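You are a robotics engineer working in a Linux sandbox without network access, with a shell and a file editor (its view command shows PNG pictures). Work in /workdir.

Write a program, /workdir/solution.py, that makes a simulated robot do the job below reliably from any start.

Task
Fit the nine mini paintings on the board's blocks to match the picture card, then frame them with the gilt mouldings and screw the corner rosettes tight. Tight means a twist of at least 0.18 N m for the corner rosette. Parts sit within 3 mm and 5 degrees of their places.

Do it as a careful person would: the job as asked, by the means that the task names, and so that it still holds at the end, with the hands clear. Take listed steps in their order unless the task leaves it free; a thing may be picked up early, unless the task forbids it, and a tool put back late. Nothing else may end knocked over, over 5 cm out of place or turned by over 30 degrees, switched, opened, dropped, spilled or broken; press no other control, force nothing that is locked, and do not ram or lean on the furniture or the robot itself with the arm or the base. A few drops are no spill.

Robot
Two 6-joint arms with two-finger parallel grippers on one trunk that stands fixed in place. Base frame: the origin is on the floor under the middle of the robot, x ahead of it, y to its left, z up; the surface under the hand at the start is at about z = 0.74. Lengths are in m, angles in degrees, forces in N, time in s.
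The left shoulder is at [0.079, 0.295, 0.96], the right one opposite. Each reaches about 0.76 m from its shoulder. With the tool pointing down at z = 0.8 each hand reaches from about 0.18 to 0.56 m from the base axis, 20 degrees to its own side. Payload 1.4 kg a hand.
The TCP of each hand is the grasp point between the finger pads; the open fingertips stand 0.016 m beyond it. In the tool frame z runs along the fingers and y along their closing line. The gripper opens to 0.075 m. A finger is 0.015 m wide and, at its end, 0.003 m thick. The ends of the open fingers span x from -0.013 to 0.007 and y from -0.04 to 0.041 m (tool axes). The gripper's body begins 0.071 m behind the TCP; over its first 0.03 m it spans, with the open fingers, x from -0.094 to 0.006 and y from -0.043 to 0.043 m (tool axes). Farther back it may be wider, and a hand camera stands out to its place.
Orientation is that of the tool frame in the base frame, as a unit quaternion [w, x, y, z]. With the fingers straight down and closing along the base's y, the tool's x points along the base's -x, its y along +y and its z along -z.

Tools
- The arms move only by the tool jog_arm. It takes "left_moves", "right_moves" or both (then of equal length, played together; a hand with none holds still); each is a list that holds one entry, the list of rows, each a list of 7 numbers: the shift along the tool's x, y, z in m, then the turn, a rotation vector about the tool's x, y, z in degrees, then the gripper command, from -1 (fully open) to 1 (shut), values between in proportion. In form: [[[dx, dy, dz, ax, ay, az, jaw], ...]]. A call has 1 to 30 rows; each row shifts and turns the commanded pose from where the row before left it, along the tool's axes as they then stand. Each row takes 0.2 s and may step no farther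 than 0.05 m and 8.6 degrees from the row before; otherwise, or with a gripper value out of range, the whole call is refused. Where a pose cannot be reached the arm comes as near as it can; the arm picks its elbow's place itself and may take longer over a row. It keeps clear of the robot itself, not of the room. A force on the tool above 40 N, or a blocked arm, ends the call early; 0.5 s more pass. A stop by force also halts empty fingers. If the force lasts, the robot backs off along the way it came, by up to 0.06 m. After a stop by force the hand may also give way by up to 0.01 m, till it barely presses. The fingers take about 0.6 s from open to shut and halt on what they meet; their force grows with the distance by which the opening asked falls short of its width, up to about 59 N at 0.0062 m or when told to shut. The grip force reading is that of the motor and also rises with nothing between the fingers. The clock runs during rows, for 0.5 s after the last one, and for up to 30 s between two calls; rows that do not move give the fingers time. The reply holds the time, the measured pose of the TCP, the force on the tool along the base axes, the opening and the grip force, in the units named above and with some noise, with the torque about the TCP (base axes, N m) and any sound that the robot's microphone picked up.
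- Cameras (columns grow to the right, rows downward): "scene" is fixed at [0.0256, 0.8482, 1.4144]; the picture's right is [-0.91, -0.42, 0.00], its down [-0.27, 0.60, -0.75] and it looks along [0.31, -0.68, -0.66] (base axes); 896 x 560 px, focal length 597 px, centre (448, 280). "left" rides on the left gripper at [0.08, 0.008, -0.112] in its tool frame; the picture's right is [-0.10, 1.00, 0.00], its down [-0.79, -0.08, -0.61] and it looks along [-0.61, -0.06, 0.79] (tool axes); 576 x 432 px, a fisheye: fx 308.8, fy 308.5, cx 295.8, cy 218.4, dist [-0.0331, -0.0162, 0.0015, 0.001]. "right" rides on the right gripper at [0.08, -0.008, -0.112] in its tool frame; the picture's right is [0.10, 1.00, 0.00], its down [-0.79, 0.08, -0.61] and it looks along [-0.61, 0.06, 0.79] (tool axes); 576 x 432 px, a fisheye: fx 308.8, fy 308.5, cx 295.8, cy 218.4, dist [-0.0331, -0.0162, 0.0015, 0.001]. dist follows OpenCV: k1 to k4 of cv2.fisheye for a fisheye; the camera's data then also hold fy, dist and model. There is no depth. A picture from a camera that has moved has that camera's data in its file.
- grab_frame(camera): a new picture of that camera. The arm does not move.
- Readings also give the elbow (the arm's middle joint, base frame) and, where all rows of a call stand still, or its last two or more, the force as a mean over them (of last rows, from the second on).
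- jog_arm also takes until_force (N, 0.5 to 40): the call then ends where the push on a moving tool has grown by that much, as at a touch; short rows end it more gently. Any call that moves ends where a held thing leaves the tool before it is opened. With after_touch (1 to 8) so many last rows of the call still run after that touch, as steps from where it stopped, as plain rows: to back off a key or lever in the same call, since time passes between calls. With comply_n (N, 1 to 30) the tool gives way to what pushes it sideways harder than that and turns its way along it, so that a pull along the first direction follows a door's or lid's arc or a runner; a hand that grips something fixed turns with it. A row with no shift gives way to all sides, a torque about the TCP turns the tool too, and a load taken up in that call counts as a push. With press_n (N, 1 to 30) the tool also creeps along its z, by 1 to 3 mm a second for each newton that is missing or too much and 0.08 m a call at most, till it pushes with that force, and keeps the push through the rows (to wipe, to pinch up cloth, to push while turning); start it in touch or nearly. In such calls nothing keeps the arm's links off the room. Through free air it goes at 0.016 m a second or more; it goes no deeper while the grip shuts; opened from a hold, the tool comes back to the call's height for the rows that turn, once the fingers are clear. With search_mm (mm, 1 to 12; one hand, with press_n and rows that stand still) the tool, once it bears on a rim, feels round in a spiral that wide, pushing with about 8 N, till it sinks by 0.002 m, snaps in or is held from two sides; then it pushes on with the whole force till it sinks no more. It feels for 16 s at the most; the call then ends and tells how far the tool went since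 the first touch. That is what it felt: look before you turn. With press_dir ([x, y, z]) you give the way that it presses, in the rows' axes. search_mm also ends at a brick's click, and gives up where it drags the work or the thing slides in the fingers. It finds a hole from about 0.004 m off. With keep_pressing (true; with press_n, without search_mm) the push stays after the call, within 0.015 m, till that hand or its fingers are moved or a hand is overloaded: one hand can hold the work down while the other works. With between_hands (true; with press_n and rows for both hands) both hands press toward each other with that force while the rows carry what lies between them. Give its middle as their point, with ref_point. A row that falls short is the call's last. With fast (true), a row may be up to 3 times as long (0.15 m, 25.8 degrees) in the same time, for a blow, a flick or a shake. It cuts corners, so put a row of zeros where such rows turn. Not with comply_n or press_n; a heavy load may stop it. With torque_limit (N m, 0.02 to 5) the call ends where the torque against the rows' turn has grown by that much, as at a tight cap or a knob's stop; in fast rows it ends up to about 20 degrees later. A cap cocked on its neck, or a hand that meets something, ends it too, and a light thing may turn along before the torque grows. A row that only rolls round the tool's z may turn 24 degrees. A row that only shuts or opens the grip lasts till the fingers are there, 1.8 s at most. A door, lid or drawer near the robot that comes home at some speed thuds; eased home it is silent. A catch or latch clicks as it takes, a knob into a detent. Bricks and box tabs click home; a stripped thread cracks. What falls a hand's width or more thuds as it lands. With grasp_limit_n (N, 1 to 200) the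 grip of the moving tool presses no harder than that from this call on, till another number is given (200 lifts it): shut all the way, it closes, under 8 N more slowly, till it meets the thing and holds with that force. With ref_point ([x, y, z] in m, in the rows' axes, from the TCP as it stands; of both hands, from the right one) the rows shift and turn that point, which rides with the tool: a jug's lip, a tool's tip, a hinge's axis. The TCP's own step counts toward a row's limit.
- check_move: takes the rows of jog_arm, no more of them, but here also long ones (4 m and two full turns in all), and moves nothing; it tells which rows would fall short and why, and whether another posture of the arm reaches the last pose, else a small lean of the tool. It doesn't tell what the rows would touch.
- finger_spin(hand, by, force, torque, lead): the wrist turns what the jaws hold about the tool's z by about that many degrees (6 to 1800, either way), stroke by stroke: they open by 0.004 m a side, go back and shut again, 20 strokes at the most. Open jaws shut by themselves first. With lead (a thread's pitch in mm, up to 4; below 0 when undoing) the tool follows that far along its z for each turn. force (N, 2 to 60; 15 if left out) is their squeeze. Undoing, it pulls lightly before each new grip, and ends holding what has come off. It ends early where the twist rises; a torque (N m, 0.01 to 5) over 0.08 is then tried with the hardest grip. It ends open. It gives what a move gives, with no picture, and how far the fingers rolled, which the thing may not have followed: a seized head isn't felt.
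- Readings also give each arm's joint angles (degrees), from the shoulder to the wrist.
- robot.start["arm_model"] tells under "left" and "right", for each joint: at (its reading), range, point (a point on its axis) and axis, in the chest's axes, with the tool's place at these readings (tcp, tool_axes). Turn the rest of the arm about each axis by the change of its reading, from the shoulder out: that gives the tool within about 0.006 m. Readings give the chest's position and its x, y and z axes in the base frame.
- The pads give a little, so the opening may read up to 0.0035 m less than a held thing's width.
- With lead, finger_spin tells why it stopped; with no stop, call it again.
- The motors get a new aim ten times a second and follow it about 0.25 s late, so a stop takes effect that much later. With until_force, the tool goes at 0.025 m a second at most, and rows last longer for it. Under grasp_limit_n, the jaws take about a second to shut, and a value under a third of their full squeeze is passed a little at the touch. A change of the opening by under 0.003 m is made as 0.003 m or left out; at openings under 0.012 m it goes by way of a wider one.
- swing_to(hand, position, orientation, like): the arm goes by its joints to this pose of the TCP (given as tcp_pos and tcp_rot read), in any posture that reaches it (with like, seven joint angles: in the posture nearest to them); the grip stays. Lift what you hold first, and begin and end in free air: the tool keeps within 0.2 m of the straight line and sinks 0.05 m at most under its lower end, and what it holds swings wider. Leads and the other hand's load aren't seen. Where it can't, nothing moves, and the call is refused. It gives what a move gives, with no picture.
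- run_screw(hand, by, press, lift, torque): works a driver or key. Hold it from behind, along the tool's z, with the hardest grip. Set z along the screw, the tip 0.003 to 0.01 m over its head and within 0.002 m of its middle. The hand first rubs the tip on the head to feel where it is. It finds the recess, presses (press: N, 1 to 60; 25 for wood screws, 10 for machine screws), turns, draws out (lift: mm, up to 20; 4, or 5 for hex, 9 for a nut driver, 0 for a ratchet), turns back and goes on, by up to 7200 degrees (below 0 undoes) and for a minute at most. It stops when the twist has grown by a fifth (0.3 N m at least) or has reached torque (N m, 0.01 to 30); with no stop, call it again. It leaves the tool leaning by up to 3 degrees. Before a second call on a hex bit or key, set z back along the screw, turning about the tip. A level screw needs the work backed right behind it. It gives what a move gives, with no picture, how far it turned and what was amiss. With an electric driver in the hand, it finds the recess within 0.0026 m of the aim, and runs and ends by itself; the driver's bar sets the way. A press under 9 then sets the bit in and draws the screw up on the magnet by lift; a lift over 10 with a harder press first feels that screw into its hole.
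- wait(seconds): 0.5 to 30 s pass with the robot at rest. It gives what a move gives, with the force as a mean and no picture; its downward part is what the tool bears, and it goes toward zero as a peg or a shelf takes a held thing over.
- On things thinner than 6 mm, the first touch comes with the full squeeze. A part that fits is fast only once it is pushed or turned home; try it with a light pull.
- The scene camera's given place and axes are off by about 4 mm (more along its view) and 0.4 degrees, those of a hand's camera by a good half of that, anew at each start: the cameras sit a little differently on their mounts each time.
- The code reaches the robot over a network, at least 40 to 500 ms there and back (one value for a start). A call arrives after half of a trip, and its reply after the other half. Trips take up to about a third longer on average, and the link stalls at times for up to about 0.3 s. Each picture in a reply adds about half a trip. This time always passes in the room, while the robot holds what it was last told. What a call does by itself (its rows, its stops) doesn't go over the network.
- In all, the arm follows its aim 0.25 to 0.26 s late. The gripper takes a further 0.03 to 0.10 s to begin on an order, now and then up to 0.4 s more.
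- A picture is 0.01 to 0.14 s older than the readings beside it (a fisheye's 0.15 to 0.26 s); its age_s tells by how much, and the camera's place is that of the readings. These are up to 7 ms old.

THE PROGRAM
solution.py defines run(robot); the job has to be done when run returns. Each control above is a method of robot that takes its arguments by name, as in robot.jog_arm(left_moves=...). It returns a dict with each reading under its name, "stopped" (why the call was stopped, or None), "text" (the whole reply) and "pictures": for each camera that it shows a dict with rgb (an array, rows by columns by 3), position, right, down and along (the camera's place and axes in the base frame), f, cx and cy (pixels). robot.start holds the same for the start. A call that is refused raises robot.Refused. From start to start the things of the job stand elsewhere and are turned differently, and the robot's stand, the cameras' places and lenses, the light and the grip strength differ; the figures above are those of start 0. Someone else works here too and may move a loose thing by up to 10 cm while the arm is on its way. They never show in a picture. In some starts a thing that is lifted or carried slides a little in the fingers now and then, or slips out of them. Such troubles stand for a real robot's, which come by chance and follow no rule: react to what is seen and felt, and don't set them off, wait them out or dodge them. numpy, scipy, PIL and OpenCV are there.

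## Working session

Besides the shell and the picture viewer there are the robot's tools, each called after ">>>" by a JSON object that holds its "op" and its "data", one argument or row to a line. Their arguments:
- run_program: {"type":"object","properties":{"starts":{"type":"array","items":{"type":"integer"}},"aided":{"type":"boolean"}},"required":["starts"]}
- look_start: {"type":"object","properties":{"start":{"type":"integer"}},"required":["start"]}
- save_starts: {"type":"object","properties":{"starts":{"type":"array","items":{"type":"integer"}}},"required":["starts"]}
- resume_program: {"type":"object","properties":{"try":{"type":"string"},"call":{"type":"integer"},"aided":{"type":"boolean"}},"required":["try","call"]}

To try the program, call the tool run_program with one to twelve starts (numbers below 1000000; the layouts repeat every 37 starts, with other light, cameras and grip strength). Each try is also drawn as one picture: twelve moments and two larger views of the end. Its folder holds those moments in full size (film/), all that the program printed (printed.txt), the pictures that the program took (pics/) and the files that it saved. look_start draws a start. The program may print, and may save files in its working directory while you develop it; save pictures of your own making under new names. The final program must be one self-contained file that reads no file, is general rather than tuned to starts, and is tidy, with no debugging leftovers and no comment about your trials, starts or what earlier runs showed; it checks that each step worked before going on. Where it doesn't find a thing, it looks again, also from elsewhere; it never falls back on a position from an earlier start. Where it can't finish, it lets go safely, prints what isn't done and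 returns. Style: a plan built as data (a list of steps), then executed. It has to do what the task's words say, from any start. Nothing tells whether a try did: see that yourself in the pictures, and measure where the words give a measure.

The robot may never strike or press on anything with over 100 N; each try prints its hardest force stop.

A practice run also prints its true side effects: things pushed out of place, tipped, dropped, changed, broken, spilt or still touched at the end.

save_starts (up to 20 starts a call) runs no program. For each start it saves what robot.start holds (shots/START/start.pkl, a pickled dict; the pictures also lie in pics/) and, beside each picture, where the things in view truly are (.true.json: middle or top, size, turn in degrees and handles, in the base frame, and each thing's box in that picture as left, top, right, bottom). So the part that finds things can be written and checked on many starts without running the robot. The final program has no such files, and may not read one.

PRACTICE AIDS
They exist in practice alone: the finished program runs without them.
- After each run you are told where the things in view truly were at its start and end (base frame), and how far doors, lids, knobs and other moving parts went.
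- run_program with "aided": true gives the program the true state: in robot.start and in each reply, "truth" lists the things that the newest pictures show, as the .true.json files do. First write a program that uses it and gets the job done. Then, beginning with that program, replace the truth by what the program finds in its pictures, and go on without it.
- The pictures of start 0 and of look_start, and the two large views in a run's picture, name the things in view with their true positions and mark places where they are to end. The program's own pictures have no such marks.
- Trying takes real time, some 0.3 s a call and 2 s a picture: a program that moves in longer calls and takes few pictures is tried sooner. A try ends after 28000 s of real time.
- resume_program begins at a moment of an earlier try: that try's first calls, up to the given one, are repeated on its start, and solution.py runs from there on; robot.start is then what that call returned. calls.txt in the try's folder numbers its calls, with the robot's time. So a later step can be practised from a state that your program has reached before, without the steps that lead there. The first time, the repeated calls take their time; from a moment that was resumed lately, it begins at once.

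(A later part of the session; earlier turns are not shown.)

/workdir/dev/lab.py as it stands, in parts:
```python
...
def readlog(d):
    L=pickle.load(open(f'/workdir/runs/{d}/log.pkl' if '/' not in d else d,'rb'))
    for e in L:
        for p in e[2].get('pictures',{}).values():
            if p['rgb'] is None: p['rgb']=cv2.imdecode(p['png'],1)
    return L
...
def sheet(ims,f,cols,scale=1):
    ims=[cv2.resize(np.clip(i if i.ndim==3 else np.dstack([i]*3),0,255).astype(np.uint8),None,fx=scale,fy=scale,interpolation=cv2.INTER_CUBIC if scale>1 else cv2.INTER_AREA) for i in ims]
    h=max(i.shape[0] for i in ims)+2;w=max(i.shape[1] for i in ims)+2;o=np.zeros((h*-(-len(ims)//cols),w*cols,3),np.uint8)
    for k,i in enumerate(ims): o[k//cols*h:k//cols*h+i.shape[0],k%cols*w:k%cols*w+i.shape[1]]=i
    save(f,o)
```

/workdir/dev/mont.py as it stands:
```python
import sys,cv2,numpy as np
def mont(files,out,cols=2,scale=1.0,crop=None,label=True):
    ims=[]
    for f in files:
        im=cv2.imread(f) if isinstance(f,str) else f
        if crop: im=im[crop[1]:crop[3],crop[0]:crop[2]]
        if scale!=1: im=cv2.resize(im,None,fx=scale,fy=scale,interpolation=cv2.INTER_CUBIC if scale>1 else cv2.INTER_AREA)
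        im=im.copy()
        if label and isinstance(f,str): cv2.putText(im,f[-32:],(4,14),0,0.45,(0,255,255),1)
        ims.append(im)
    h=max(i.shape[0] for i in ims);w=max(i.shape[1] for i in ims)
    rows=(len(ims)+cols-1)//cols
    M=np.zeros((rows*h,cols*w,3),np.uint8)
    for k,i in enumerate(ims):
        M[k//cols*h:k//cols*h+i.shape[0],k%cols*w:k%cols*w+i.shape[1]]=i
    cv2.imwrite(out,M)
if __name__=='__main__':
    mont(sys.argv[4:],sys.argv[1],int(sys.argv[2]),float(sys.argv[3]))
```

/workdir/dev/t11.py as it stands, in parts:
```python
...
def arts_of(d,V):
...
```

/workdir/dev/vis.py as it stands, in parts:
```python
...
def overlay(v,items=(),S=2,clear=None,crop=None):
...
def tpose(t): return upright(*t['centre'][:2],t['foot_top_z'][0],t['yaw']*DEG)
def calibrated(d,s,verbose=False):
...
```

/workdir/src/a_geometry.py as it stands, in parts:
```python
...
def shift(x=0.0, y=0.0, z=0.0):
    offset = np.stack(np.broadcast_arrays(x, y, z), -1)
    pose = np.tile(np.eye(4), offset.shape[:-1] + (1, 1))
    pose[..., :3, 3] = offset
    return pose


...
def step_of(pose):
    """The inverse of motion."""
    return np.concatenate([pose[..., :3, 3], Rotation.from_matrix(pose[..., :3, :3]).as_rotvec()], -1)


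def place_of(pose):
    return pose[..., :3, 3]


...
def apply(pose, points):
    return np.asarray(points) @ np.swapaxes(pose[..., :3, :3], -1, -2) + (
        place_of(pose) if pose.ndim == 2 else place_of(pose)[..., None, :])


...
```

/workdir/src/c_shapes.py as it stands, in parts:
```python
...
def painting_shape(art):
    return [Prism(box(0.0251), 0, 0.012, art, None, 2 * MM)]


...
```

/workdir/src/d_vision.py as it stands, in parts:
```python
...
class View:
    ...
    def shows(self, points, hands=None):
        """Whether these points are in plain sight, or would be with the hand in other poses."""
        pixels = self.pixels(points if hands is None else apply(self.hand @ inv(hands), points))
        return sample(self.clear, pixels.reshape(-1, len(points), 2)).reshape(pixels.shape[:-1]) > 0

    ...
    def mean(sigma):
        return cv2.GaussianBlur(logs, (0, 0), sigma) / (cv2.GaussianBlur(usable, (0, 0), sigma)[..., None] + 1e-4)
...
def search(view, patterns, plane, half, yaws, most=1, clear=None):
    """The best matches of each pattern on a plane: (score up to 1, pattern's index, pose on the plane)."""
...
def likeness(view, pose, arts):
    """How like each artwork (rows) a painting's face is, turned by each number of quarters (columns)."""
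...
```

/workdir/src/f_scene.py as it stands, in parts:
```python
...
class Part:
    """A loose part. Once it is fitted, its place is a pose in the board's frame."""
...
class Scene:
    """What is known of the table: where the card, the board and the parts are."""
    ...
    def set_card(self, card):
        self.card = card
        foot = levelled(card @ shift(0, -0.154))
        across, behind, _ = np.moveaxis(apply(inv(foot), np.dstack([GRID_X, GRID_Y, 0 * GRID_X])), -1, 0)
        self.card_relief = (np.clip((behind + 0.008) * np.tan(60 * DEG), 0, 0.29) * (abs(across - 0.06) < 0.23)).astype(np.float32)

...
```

```bash
cd /workdir; cat src/f_scene.py dev/lab.py dev/vis.py dev/t12.py dev/t11.py
```

```text
# ---------------------------------------------------------------------------------------- scene

GRAIN = 2 * MM
GRID_X, GRID_Y = np.meshgrid(np.arange(550) * GRAIN, np.arange(-450, 451) * GRAIN)


@dataclass(eq=False)
class Part:
    """A loose part. Once it is fitted, its place is a pose in the board's frame."""
    kind: Kind
    shape: list
    pose: np.ndarray = None
    place: np.ndarray = None

    @property
    def hull(self):
        return apply(self.pose, self.shape[0].hull)

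    @cached_property
    def pattern(self):
        return Pattern(self.shape, 2 * MM if self.kind.round else 2.5 * MM, 3)

    @property
    def yaws(self):
        """The turns in which to search for it."""
        return {PAINTING: np.arange(0, 360, 15), MOULDING: np.arange(0, 180, 4), ROSETTE: np.zeros(1)}[self.kind] * DEG


def cells_of(points):
    """The columns and rows of the scene's maps at which points lie."""
    cells = np.round(points[..., :2] / GRAIN).astype(np.int32) + np.int32([0, len(GRID_X) // 2])
    return np.clip(cells, 0, np.int32(GRID_X.shape[::-1]) - 1)


def at(chart, points):
    cells = cells_of(points)
    return chart[cells[..., 1], cells[..., 0]]


def paint(chart, points, value):
    return cv2.fillConvexPoly(chart, cv2.convexHull(cells_of(points)), float(value))


def widened(chart, by):
    size = 2 * round(by / GRAIN) + 1
    return cv2.dilate(chart, cv2.getStructuringElement(cv2.MORPH_ELLIPSE, (size, size)))


def sight_card(view, guess=None):
    """The fit of the framed picture on the card, or None."""
    if guess is None:
        pattern = Pattern(CARD, 4 * MM, 3)
        planes = [upright(x, 0, TABLE, yaw * DEG - QUARTER) @ CARD_STAND for x in np.arange(0.5, 0.9, 0.025) for yaw in (-9, 0, 9)]
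        guess = max((search(view, [pattern], plane, (0.45, 0.02), [0])[0] for plane in planes), key=lambda match: match[0])[2]
    found = fit(view, CARD, guess, (6 * MM, 12 * MM, 4 * DEG, 2 * DEG))
    found = fit(view, CARD, found.pose, (3 * MM, 8 * MM, 2 * DEG, 1 * DEG))
    return found if found.count > 200 and found.support > 0.8 else None


class Scene:
    """What is known of the table: where the card, the board and the parts are."""

    def __init__(self):
        self.board = self.card = None
        self.paintings, self.parts = [], []
        self.off_table = np.zeros(GRID_X.shape, np.float32)
        self.card_relief = np.zeros(GRID_X.shape, np.float32)

    def set_card(self, card):
        self.card = card
        foot = levelled(card @ shift(0, -0.154))
        across, behind, _ = np.moveaxis(apply(inv(foot), np.dstack([GRID_X, GRID_Y, 0 * GRID_X])), -1, 0)
        self.card_relief = (np.clip((behind + 0.008) * np.tan(60 * DEG), 0, 0.29) * (abs(across - 0.06) < 0.23)).astype(np.float32)

    def set_board(self, board):
        """Takes in a new pose of the board; what lies on it has gone along."""
        for part in self.parts:
            if self.on_board(part):
                part.pose = board @ inv(self.board) @ part.pose
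        self.board = board

    def on_board(self, part):
        return part.pose is not None and bool(BOARD[0].covers(place_of(inv(self.board) @ part.pose)[:2]))

    def set_table(self, views):
        """Finds the table's top: the patch around the board that has the colour next to the board."""
        blueness, count = np.zeros((2,) + GRID_X.shape, np.float32)
        for view in views:
            pixels = view.pixels(np.dstack([GRID_X, GRID_Y, TABLE + 0 * GRID_X]))
            eye = place_of(view.camera)
            weight = sample(view.clear, pixels) * (np.hypot(GRID_X - eye[0], GRID_Y - eye[1]) < 0.6)
            blueness += weight * (np.log(sample(view.rgb, pixels) + 8) @ np.float32([-1, 0, 1]))
            count += weight
        blueness /= count + 1e-6
        board = paint(np.zeros_like(count), apply(self.board, BOARD[0].hull), 1)
        usual = np.median(blueness[(widened(board, 0.06) > widened(board, 0.02)) & (count > 0)])
        blue = cv2.morphologyEx(np.uint8((blueness > usual - 0.18) & (count > 0)), cv2.MORPH_OPEN, np.ones((9, 9)))
        _, patches = cv2.connectedComponents(blue | np.uint8(widened(board, 0.03)))
        top = np.argwhere((patches == at(patches, place_of(self.board))) & (blue > 0))[:, ::-1]
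        self.off_table = cv2.fillConvexPoly(np.ones_like(count), cv2.convexHull(top.astype(np.int32)), 0)

    def relief(self, without=()):
        """A map of how high things stand over the table."""
        bodies = [apply(self.board, prism.hull) for prism in BOARD + STUDS] if "board" not in without else []
        bodies += [part.hull for part in self.parts if part not in without and part.pose is not None]
        heights = np.zeros(GRID_X.shape, np.float32)
        for points in sorted(bodies, key=lambda points: points[:, 2].max()):
            paint(heights, points, points[:, 2].max() - TABLE)
        return np.maximum(heights, self.card_relief)

    def hiding(self, view, without=()):
        """The usable pixels of a view, less those that known parts cover."""
        return view.without([part.hull for part in self.parts if part not in without and part.pose is not None])

    def board_shape(self):
        """The board with the parts that are fitted to it."""
        return BOARD + [prism.moved(levelled(inv(self.board) @ part.pose))
                        for part in self.parts if part.place is not None for prism in part.shape]

    def sight_board(self, view, spread=3 * MM, guess=None):
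        """Measures the board anew in a view. Returns whether that worked."""
        clear, shape = self.hiding(view, [part for part in self.parts if part.place is not None]), self.board_shape()
        found = fit(view, shape, self.board if guess is None else guess, (spread, 3 * MM, 0.4 * DEG, spread * 5), clear)
        found = fit(view, shape, found.pose, (1.5 * MM, 2 * MM, 0.3 * DEG, 0.5 * DEG), clear)
        good = found.count >= 60 and found.support > 0.6
        if good:
            self.set_board(levelled(found.pose))
        return good

    def search_board(self, views):
        """Searches for the board around its last place."""
        pattern = Pattern(self.board_shape(), 3 * MM, 4)
        matches = [(*search(view, [pattern], self.board @ shift(z=BLOCK_TOP), (0.14, 0.14), np.arange(-40, 41, 4) * DEG)[0], view)
                   for view in views]
        return any(self.sight_board(view, 5 * MM, pose @ shift(z=-BLOCK_TOP))
                   for score, _, pose, view in sorted(matches, key=lambda match: -match[0]) if score > 0.25)

    def sight(self, view, part, guess, spread=5 * MM, height=1.5 * MM, lean=0.3 * DEG):
        """Measures a part near a guess. Returns its fit if the picture bears it out, else None."""
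        clear, twist = self.hiding(view, [other for other in self.parts if other is part or other.place is not None]), 1e-4
        if not part.kind.round:
            twist = spread / norm(part.shape[0].outline[0])
        found = fit(view, part.shape, guess, (spread, height, lean, twist), clear)
        found = fit(view, part.shape, found.pose, (1.5 * MM, height, lean, min(twist, 1 * DEG)), clear)
        if found.count < 40 or found.support < 0.65:
            return None
        if part.kind is PAINTING:
            scores = likeness(view, found.pose, [painting.shape[0].colour for painting in self.paintings])
            index, quarters = np.unravel_index(scores.argmax(), scores.shape)
            found.pose = found.pose @ turn(Z, quarters * QUARTER)
            return found if self.paintings[index] is part and scores.max() > 0.6 else None
        if part.kind is MOULDING:
            other = fit(view, part.shape, found.pose @ turn(Z, np.pi), (3 * MM, height, lean, 0.3 * DEG), clear)
            found = max(found, other, key=lambda either: either.count)
            ends = apply(found.pose, [(x, y, 0.006) for x in (-0.115, 0.115) for y in (-0.008, 0.008)])
            return found if view.shows(ends).reshape(2, 2).all(1).any() else None
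        return found

    def search_parts(self, views, parts, levels=(TABLE,)):
        """Searches views for parts whose place is not known; mouldings and rosettes are all alike."""
        for part in parts:
            part.pose = None
        for kind in (PAINTING, MOULDING, ROSETTE):
            wanted = [part for part in parts if part.kind is kind]
            models, matches = wanted if kind is PAINTING else wanted[:1], []
            for view, level in product(views if wanted else [], levels):
                middle = place_of(view.camera) - 0.5 * (view.camera[2, 3] - TABLE) * view.hand[:3, 2] / view.hand[2, 2]
                matches += [(*match, view) for match in search(
                    view, [model.pattern for model in models], shift(*middle[:2], level + 0.01), (0.28, 0.28),
                    models[0].yaws, 1 if kind is PAINTING else 5, self.hiding(view, self.fitted()))]
            for score, index, pose, view in sorted(matches, key=lambda match: -match[0]):
                part = next((part for part in (wanted[index:index + 1] if kind is PAINTING else wanted) if part.pose is None), None)
                if part and score > 0.3 and not self.taken(pose):
                    loose = len(levels) > 1
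                    found = self.sight(view, part, pose @ shift(z=-0.01), 4 * MM, (1.5 + 6 * loose) * MM, (0.3 + 8 * loose) * DEG)
                    if found and not self.taken(found.pose):
                        part.pose = found.pose
        return [part for part in parts if part.pose is None]

    def fitted(self):
        return [part for part in self.parts if part.place is not None]

    def taken(self, pose):
        """Whether the card or a known loose part is at this spot already."""
        return at(self.card_relief, place_of(pose)) > 0.02 or any(
            part.shape[0].covers(place_of(inv(part.pose) @ pose)[:2], 6 * MM)
            for part in self.parts if part.pose is not None and part.place is None)
"""dev helpers: load src modules into one namespace, record and replay logs"""
import glob,os,pickle,time,sys,json
import numpy as np, cv2
np.set_printoptions(precision=2,suppress=True,linewidth=190)
def source(): return '\n\n'.join(open(f).read() for f in sorted(glob.glob('/workdir/src/*.py')))
def load(ns):
    for f in sorted(glob.glob('/workdir/src/*.py')): exec(compile(open(f).read(),f,'exec'),ns)
class Rec:
    def __init__(s,robot):
        s.robot=robot;s.start=robot.start;s.Refused=robot.Refused;s.log=[('start',{},robot.start,0)];s.last=robot.start;s.t0=time.time();s.truth=robot.start.get('truth')
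    def __getattr__(s,name):
        if name.startswith('__'): raise AttributeError(name)
        def f(**k):
            t=time.time();r=getattr(s.robot,name)(**k);rr=dict(r)
            if 'pictures' in r: rr['pictures']={c:dict(p,rgb=None,png=cv2.imencode('.png',p['rgb'])[1]) for c,p in r['pictures'].items()}
            s.log.append((name,k,rr,time.time()-t))
            if 'left_tcp_pos' in r: s.last=r
            if 'truth' in r and name=='grab_frame': s.truth=r['truth']
            return r
        return f
    def save(s): pickle.dump(s.log,open('log.pkl','wb'))
def readlog(d):
    L=pickle.load(open(f'/workdir/runs/{d}/log.pkl' if '/' not in d else d,'rb'))
    for e in L:
        for p in e[2].get('pictures',{}).values():
            if p['rgb'] is None: p['rgb']=cv2.imdecode(p['png'],1)
    return L
def save(f,im): cv2.imwrite(f,np.ascontiguousarray(np.clip(im,0,255).astype(np.uint8)[...,::-1] if im.ndim==3 else np.clip(im,0,255).astype(np.uint8)))
def sheet(ims,f,cols,scale=1):
    ims=[cv2.resize(np.clip(i if i.ndim==3 else np.dstack([i]*3),0,255).astype(np.uint8),None,fx=scale,fy=scale,interpolation=cv2.INTER_CUBIC if scale>1 else cv2.INTER_AREA) for i in ims]
    h=max(i.shape[0] for i in ims)+2;w=max(i.shape[1] for i in ims)+2;o=np.zeros((h*-(-len(ims)//cols),w*cols,3),np.uint8)
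    for k,i in enumerate(ims): o[k//cols*h:k//cols*h+i.shape[0],k%cols*w:k%cols*w+i.shape[1]]=i
    save(f,o)
import sys; sys.path.insert(0,'/workdir/dev')
from lab import *
load(globals())
def views_of(d):
    L=readlog(d)
    class Rb: start=L[0][2]
    A={n:Arm(Rb,n) for n in('left','right')};V=[]
    for e in L[1:]:
        name,k,r=e[:3]
        if 'left_tcp_pos' in r:
            for a in A.values(): a.read(r)
        if name=='grab_frame' and k['camera'] in A:
            A[k['camera']].read_camera(r['pictures'][k['camera']]);v=View(A[k['camera']],r['pictures'][k['camera']]);v.truth=r.get('truth');v.gap=A[k['camera']].gap;V.append(v)
    return A,V,L
def overlay(v,items=(),S=2,clear=None,crop=None):
    im=cv2.resize(v.lens['rgb'],None,fx=S,fy=S,interpolation=cv2.INTER_CUBIC)
    cs,_=cv2.findContours(cv2.resize(v.clear if clear is None else clear,None,fx=S,fy=S),cv2.RETR_LIST,cv2.CHAIN_APPROX_NONE);cv2.drawContours(im,cs,-1,(255,0,255),1)
    for sh,T in items:
        P=visible_edges(sh,apply(inv(T),place_of(v.camera)))[0]
        for u in (v.pixels(apply(T,P))+.5)*S-.5: cv2.circle(im,tuple(np.round(u*16).astype(int)),12,(0,255,0),-1,cv2.LINE_AA,4)
    if crop is not None:
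        c=np.round(v.pixels(np.array(crop[0]))*S).astype(int);h=crop[1]*S;im=cv2.copyMakeBorder(im,h,h,h,h,0);c=np.clip(c,0,[576*S,432*S]);im=im[c[1]:c[1]+2*h,c[0]:c[0]+2*h]
    return im
def truth_of(s):
    th={}
    for c in ('scene','left','right'):
        for t in json.load(open(f'/workdir/shots/{s%37}/pics/000_{c}.true.json'))['things']: th[(t['name'],tuple(t['centre']))]=t
    return list(th.values())
def tpose(t): return upright(*t['centre'][:2],t['foot_top_z'][0],t['yaw']*DEG)
def calibrated(d,s,verbose=False):
    f=f'/workdir/tmp/cal_{d}.pkl';A,V,L=views_of(d)
    if os.path.exists(f):
        c,B=pickle.load(open(f,'rb'))
        for n in A: A[n].calibration=c[n]
    else:
        Bs=[]
        for a in A.values():
            t0=time.time();vs=[v for v in V if v.arm is a][:15];a.fingertips=find_fingertips(vs[:8])
            B,S=search_bare_board(vs[:8]);B,n=calibrate(a,S,B);n1=(len(S),n)
            for _ in range(2): B,n=recalibrate(a,vs,B);n1+=(n,)
            Bs.append(B);print(n1,a.fingertips is not None,(place_of(B)-place_of(tpose(truth_of(s)[0])))*1e3,yaw_of(B)/DEG,round(time.time()-t0,1))
        B=Bs[0]@motion(step_of(inv(Bs[0])@Bs[1])/2)
        for a in A.values():
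            vs=[v for v in V if v.arm is a][:15];B0=Bs.pop(0);S=[(v,sight_bare_board(v,B0)) for v in vs];S=[x for x in S if x[1]]
            T=[inv(v.camera)@f.pose for v,f in S];B2,n=calibrate(a,S,B,.0005)
            E=np.array([step_of(inv(v.camera@t)@B2) for (v,f),t in zip(S,T)])/([MM]*3+[DEG]*3);print(len(S),n,'rms',np.sqrt((E**2).mean(0)),'board',(place_of(B2)-place_of(B))*1e3)
            print('   ',a.calibration/([DEG]*6+[MM]*3+[DEG]*2+[MM]*3+[DEG]*3))
        pickle.dump(({n:a.calibration for n,a in A.items()},B),open(f,'wb'))
    for v in V:
        g=v.arm.gap;j=v.arm.joints;v.arm.gap=v.gap;v.arm.joints=v.joints;View.__init__(v,v.arm,v.lens);v.arm.gap=g;v.arm.joints=j
    return A,V,B
def ray(v,uv):
    x=(uv[0]-v.lens['cx'])/v.lens['f'];y=(uv[1]-v.lens['cy'])/v.lens['fy'];r=np.hypot(x,y);t=r
    for _ in range(20): t=r/np.polyval([*v.lens['dist'][::-1],1],t*t)
    return np.array([x/r*np.sin(t),y/r*np.sin(t),np.cos(t)])

RUNS=(('015_start22',22),('015_start32',32),('015_start23',23),('015_start12',12))
from t11 import *
ims=[]
for d,s in RUNS:
    A,V,B=calibrated(d,s);arts,C=arts_of(d,V);th=readlog(d)[0][2]['truth']
    vs=[v for v in V if v.arm.name=='left'][:8]+[v for v in V if v.arm.name=='right'][:8]
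    S=Scene();S.board=B;S.set_card(C);t0=time.time();S.set_table(vs);t1=time.time()
    S.paintings=[Part(PAINTING,painting_shape(a)) for a in arts];S.parts=S.paintings+[Part(MOULDING,MOULDING_SHAPE) for _ in range(4)]+[Part(ROSETTE,ROSETTE_SHAPE) for _ in range(4)]
    miss=S.search_parts(vs,S.parts);print(s,'missing',[p.kind.name for p in miss],round(t1-t0,1),round(time.time()-t1,1))
    o=[]
    for t in th[1:]:
        ps=[p for p in S.parts if p.kind.name in t['name'] and p.pose is not None];T=shift(*(place_of(B)-place_of(tpose(th[0])))[:2])@tpose(t)
        p=min(ps,key=lambda p:norm(place_of(p.pose)-place_of(T)));o.append('%d:%.0f/%.0f/%.0f'%(S.parts.index(p),norm(place_of(p.pose)-place_of(T))*1e3,(p.pose[2,3]-TABLE)*1e3,wrap(yaw_of(p.pose)-yaw_of(T)+(p.kind is MOULDING)*np.pi)/DEG*(not p.kind.round)))
    print(' '.join(o))
    h=S.relief();ims.append(np.dstack([np.clip(h*7000,0,255),np.clip(h*7000,0,255),(1-S.off_table)*160]).transpose(1,0,2)[::-1,::-1])
sheet(ims,'../tmp/a.png',2,.8)
from ba import *
def find_card(v):
    pat=Pattern(CARD,4*MM,3)
    m=max((search(v,[pat],upright(x,0,TABLE,-QUARTER+yaw*DEG)@CARD_STAND,(.4,.02),[0])[0] for x in np.arange(.52,.86,.025) for yaw in(-8,0,8)),key=lambda m:m[0])
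    f=fit(v,CARD,m[2],(6*MM,12*MM,4*DEG,2*DEG));return fit(v,CARD,f.pose,(3*MM,8*MM,2*DEG,1*DEG))
def arts_of(d,V):
    f=f'../tmp/arts_{d}.pkl'
    if os.path.exists(f): return pickle.load(open(f,'rb'))
    best={}
    for v in [v for v in V if v.arm.name=='left'][6:8]+[v for v in V if v.arm.name=='right'][6:8]:
        c=find_card(v)
        for k,(j,i) in enumerate(CELLS):
            T=c.pose@shift(-i*TILE_PITCH,j*TILE_PITCH);rgb,ok=v.flatten(T,TILE_HALF,TILE_HALF/20);sc=ok.mean()*10-norm(place_of(T)-place_of(v.camera))
            if k not in best or sc>best[k][0]: best[k]=(sc,rgb)
    r=[best[k][1] for k in range(9)],c.pose;pickle.dump(r,open(f,'wb'));return r
def feat(rgb):
    l=np.log(rgb[3:-3,3:-3]+8)@OPPONENT;l=cv2.GaussianBlur(l,(0,0),1.2);l=l-l.mean((0,1));return unit(l.ravel())
if __name__=='__main__':
  ims=[]
  for d,s in RUNS:
    A,V,B=calibrated(d,s);arts,C=arts_of(d,V);th=truth_of(s);off=B@inv(upright(*th[0]['centre'][:2],TABLE,wrap(th[0]['yaw']*DEG,QUARTER)))
    ps=[t for t in json.load(open(f'/workdir/shots/{s}/pics/000_scene.true.json'))['things'] if 'paint' in t['name']]
    if len(ps)<9: ps=[t for t in readlog(d)[0][2]['truth'] if 'paint' in t['name']]
    ims+=[a[::-1] for a in arts];F=np.array([[feat(np.rot90(a,r)) for r in range(4)] for a in arts])
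    for k,t in enumerate(ps):
        T=shift(*(place_of(B)-place_of(tpose(th[0])))[:2])@tpose(t);o=[]
        for v in V:
            dist=norm(place_of(T)-place_of(v.camera));rgb,ok=v.flatten(T@shift(z=.012),.03,.003)
            if ok.min()<1 or dist>.42 or place_of(v.camera)[2]-TABLE<.6*dist: continue
            f=fit(v,PAINTING,T,(5*MM,2*MM,.3*DEG,2*DEG));f=fit(v,PAINTING,f.pose,(2*MM,3*MM,.3*DEG,1*DEG));rgb,ok=v.flatten(f.pose@shift(z=.012),.025,.025/20)
            sc=F@feat(rgb);i=np.argsort(-sc.ravel());o.append((dist,f.support,sc[k,0],sc[k,0]-np.delete(sc.ravel(),4*k).max(),(f.pose[2,3]-TABLE)*1e3,rgb))
        o.sort(key=lambda x:x[0]);ims.append(o[0][-1][::-1] if o else 0*arts[0]);o=np.array([x[:-1] for x in o])
        if len(o): print(s,k,len(o),'closest',o[0],'min',o.min(0)[1:4])
  sheet(ims,'../tmp/a.png',18,2.4)
```

```bash
cd /workdir; cat dev/exp.py; ls runs | tail -20; cat runs/016_start22/printed.txt | head -80; ls runs/016_start22
```

```text
"""harness for skill experiments (aided)"""
import sys; sys.path.insert(0,'/workdir/dev')
from lab import *
load(globals())
def H(x,y,z,h,t): return upright(x,y,z,h*DEG)@turn(Y,-t*DEG)
def tpose(t): return upright(*t['centre'][:2],t['foot_top_z'][0],t['yaw']*DEG)
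def fmt(T): return np.round(step_of(T)/([MM]*3+[DEG]*3),1)
class Lab:
    def __init__(s,robot):
        s.R=Rec(robot);s.arms={n:Arm(s.R,n) for n in('left','right')};s.truth=robot.start['truth'];s.placed=[];s.n=0
    def look(s,a):
        p=s.R.grab_frame(camera=a.name)['pictures'][a.name];a.read_camera(p);return View(a,p)
    def park(s,a): a.go(shift(z=max(0,.86-a.hand[2,3]))@a.hand,H(.2,.47*a.side,.98,45*a.side,0))
    def calib(s,a):
        vs=[]
        for x,y,z,h,t in [(.44,.32,.98,90,0),(.42,.40,.98,0,25),(.30,.40,.98,0,0),(.44,.28,.98,-90,0),(.40,.10,.98,0,20),(.36,.10,1.0,0,45)]:
            a.go(H(x,y*a.side,z,h*a.side,t),rest=2);vs.append(s.look(a))
        a.fingertips=find_fingertips(vs);B,S=search_bare_board(vs);B,n=calibrate(a,S,B)
        for G in views_of_board(a,B,7): a.go(G,rest=2);vs.append(s.look(a))
        for _ in range(2): B,n=recalibrate(a,vs,B)
        s.board=B;print('cal',n,a.fingertips is not None);s.off=B@inv(upright(*s.truth[0]['centre'][:2],TABLE,wrap(s.truth[0]['yaw']*DEG,QUARTER)))
    def dump(s,f=None):
        d={n:{k:v for k,v in a.__dict__.items() if k!='robot'} for n,a in s.arms.items()};n=len(s.R.log)-1+s.n
        pickle.dump((d,{k:v for k,v in s.__dict__.items() if k not in('R','arms')},n),open(f or f'ck_{n}.pkl','wb'));print('ck',n)
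    def restore(s,f):
        d,o,n=pickle.load(open(f,'rb'));s.__dict__.update(o);s.n=n
        for k,a in s.arms.items(): a.__dict__.update(d[k])
    def pick(s,a,shape,T,G,width,depth=.0025):
        G=shift(z=depth)@G;a.opening=min(.075,width+.014)
        a.go(shift(z=max(0,.82-a.hand[2,3]))@a.hand,shift(z=.07)@T@G,shift(z=.05)@T@G,rest=2)
        v=s.look(a);f=fit(v,shape,T,(5*MM,2*MM,.3*DEG,2*DEG if shape is not ROSETTE else 1e-4));f=fit(v,shape,f.pose,(2*MM,1.5*MM,.3*DEG,1*DEG if shape is not ROSETTE else 1e-4));T=levelled(f.pose)
        a.go(shift(z=.016)@T@G,stride=.02);a.go(T@G,stride=.004,rest=2);a.settle(T@G,1*MM,2)
        a.grip(0);e=inv(T@G)@a.hand;a.load=inv(a.hand)@T;a.load[1,3]=0
        print('pick',f.count,round(f.support,2),'z',round((T[2,3]-TABLE)*1e3,1),'err',fmt(e),'gap',a.gap)
        a.go(shift(z=.03)@a.hand,stride=.015)
    def both(s,a,shape,lean=3):
        v=s.look(a);hide=[apply(s.board@T,sh[0].hull()) for sh,T in s.placed]
        f=fit(v,shape,a.hand@a.load,(1.5*MM,1.5*MM,lean*DEG,2*DEG if shape is not ROSETTE else 1e-4));
        c=v.without(hide+[apply(f.pose,shape[0].hull())]);g=fit(v,BOARD,s.board,(3*MM,3*MM,.5*DEG,1*DEG),c)
        s.v,s.f,s.g=v,f,g;s.board=g.pose;a.load=inv(a.hand)@f.pose
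        return inv(g.pose)@f.pose
006_start0
007_start0
008_start0
009_start0
010_start0
011_start0
012_start1
012_start20
012_start27
013_start1
014_start1
015_start12
015_start22
015_start23
015_start32
016_start1
016_start22
016_start26
016_start29
017_start26
cal 12 True
pick 64 1.0 z 0.1 err [-0.3 -0.5  0.2  0.1 -0.   0.3] gap 0.0307
hover [-1.9  0.6 15.   0.1  0.6 30.2] 29 167 load [ 0.9  0.2 -2.5  0.2 10.6 -0.3]
ck 37
near [ 0.3  0.1  3.8 -0.  -0.3 30.1] [ 0.7 -1.   2.5 -0.2 -0.5 29.9]
-0.002 [ 1.   1.1 -1.1  0.3 -0.1 29.9] [ 0.6  1.   0.2  0.4 -0.6 30. ] [-1.  -0.7  0.4]
-0.005 [ 1.   1.2 -2.   0.2 -0.2 30. ] [ 0.8  0.4 -2.5 -0.2 -0.2 30.1] [-1.1 -2.   1.3]
-0.008 [ 1.6  0.9 -2.5  0.1 -0.2 29.9] [ 0.8  0.3 -2.3 -0.3 -0.3 30. ] [0.  0.5 5. ]
turned [ -1.3   0.8  -2.3  -0.3   0.  -59.6] [ -0.1  -1.2  -2.    0.1  -0.1 -59.8] [1.1 0.5 3.6] [-0.16  0.14  0.06]
lift [ -1.4  -2.1   1.6  -0.3  -0.  -60.1] [ -0.2  -1.   -1.6   0.2   0.2 -60.1] [ 0.8  0.2 -4.6]
calls.txt
ck_37.pkl
film
film.png
log.pkl
pics
printed.txt
solution.py
```

View /workdir/start0/pics/000_scene.png

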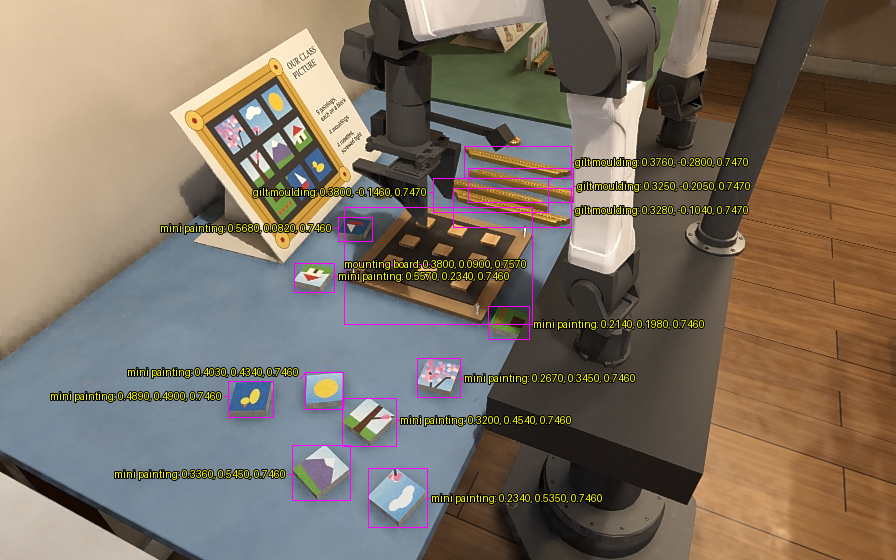

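```bash
cd /workdir/dev; cat layouts.py; cat > t13.py <<'E'
from t11 import *
d,s=RUNS[2]
A,V,B=calibrated(d,s);arts,C=arts_of(d,V);th=readlog(d)[0][2]['truth']
vs=[v for v in V if v.arm.name=='left'][:8]+[v for v in V if v.arm.name=='right'][:8]
S=Scene();S.board=B;S.set_card(C)
S.paintings=[Part(PAINTING,painting_shape(a)) for a in arts];S.parts=S.paintings
ims=[]
for k in (2,):
  T=shift(*(place_of(B)-place_of(tpose(th[0])))[:2])@tpose(th[1+k]);print(th[1+k]['name'],place_of(T))
  for i,v in enumerate(vs):
    if not v.shows(apply(T,S.parts[k].shape[0].hull)).mean()>.5: continue
    m=search(v,[S.parts[k].pattern],shift(*place_of(T)[:2],.75),(.03,.03),S.parts[k].yaws)[0]
    g=m[2]@shift(z=-.01);f=fit(v,S.parts[k].shape,g,(4*MM,1.5*MM,.3*DEG,6*DEG));f=fit(v,S.parts[k].shape,f.pose,(1.5*MM,1.5*MM,.3*DEG,1*DEG))
    print(i,round(m[0],2),step_of(inv(T)@g)/([MM]*3+[DEG]*3),f.count,round(f.support,2),step_of(inv(T)@f.pose)/([MM]*3+[DEG]*3),likeness(v,f.pose,arts).max(1))
    ims.append(overlay(v,[(S.parts[k].shape,f.pose)],3,crop=(place_of(T),50)))
sheet(ims,'../tmp/a.png',4)
E
python t13.py
```

```text
import json,glob,numpy as np,pickle
import cv2
W=1200;H=520
ims=[]
allp={}
for s in range(37):
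    th={}
    for c in ('scene','left','right'):
        for t in json.load(open(f'shots/{s}/pics/000_{c}.true.json'))['things']:
            th[(t['name'],tuple(t['centre']))]=t
    names={}
    for (n,c),t in th.items(): names.setdefault(n,[]).append(t); allp.setdefault(n,[]).append(t['centre']+[t['yaw']])
    d=pickle.load(open(f'shots/{s}/start.pkl','rb'))
    b=names['mounting board'][0]
    print(s,{n[:6]:len(v) for n,v in names.items()},b['centre'],b['yaw'],'mould',[(round(t['centre'][0],2),round(t['centre'][1],2),int(t['yaw'])) for t in names.get('gilt moulding',[])], d['chest position'])
    im=np.full((H,W,3),255,np.uint8)
    P=lambda x,y:(int(600-y*800),int(620-x*800))
    for (n,c),t in th.items():
        a=np.radians(t['yaw']);R=np.array([[np.cos(a),-np.sin(a)],[np.sin(a),np.cos(a)]])
        q=np.array([[1,1],[1,-1],[-1,-1],[-1,1]])*np.array(t['size'][:2])/2@R.T+np.array(c[:2])
        cv2.polylines(im,[np.array([P(*p) for p in q])],True,(0,0,0),2)
    for y in (.3,-.3): cv2.circle(im,P(.12,y),8,(0,0,255),-1)
    cv2.putText(im,str(s),(10,50),0,1.5,(0,0,255),2)
    cv2.rectangle(im,(0,0),(W-1,H-1),(255,0,0),2)
    ims.append(im)
from mont import mont
mont(ims,'tmp/lay.png',4,0.4)
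for n,v in allp.items():
    v=np.array(v);print(n,v.min(0),v.max(0))
mini painting [0.52 0.47 0.74]
0 0.78 [ 0.86  2.35  0.    0.    0.   70.  ] 115 0.92 [ 1.02 -0.17 -0.18  0.07 -0.07 90.64] [ 0.13  0.16  0.99  0.03 -0.25  0.15  0.03  0.43  0.74]
1 0.72 [  0.86   2.35   0.     0.     0.   -35.  ] 47 0.39 [  0.8   -7.73  -0.23  -0.     0.02 -35.43] [0. 0. 0. 0. 0. 0. 0. 0. 0.]
2 0.83 [ 2.35 -0.86  0.    0.    0.   25.  ] 44 0.29 [ 5.19 -2.64  0.03  0.01 -0.02 15.37] [ 0.14  0.21  0.84  0.12 -0.19  0.21  0.07  0.48  0.71]
3 0.85 [  0.86   2.35   0.     0.     0.   -50.  ] 31 0.22 [  0.16  -6.76  -0.1    0.04   0.01 -50.56] [0.11 0.16 0.43 0.19 0.05 0.23 0.1  0.37 0.43]
5 0.83 [  2.35  -0.86   0.     0.     0.   -20.  ] 93 0.62 [ 9.27  1.98 -0.4  -0.04  0.07 -2.95] [0.14 0.29 0.65 0.26 0.   0.21 0.12 0.48 0.6 ]
6 0.84 [  3.84  -4.06   0.     0.     0.   -20.  ] 75 0.5 [ 10.04   0.4   -0.39  -0.01   0.06 -10.14] [ 0.14  0.27  0.61  0.25 -0.01  0.21  0.12  0.49  0.62]
13 0.73 [ 3.2   1.49  0.    0.    0.   40.  ] 52 0.54 [15.62  3.82 -0.31  0.03  0.03 44.68] [0. 0. 0. 0. 0. 0. 0. 0. 0.]
```

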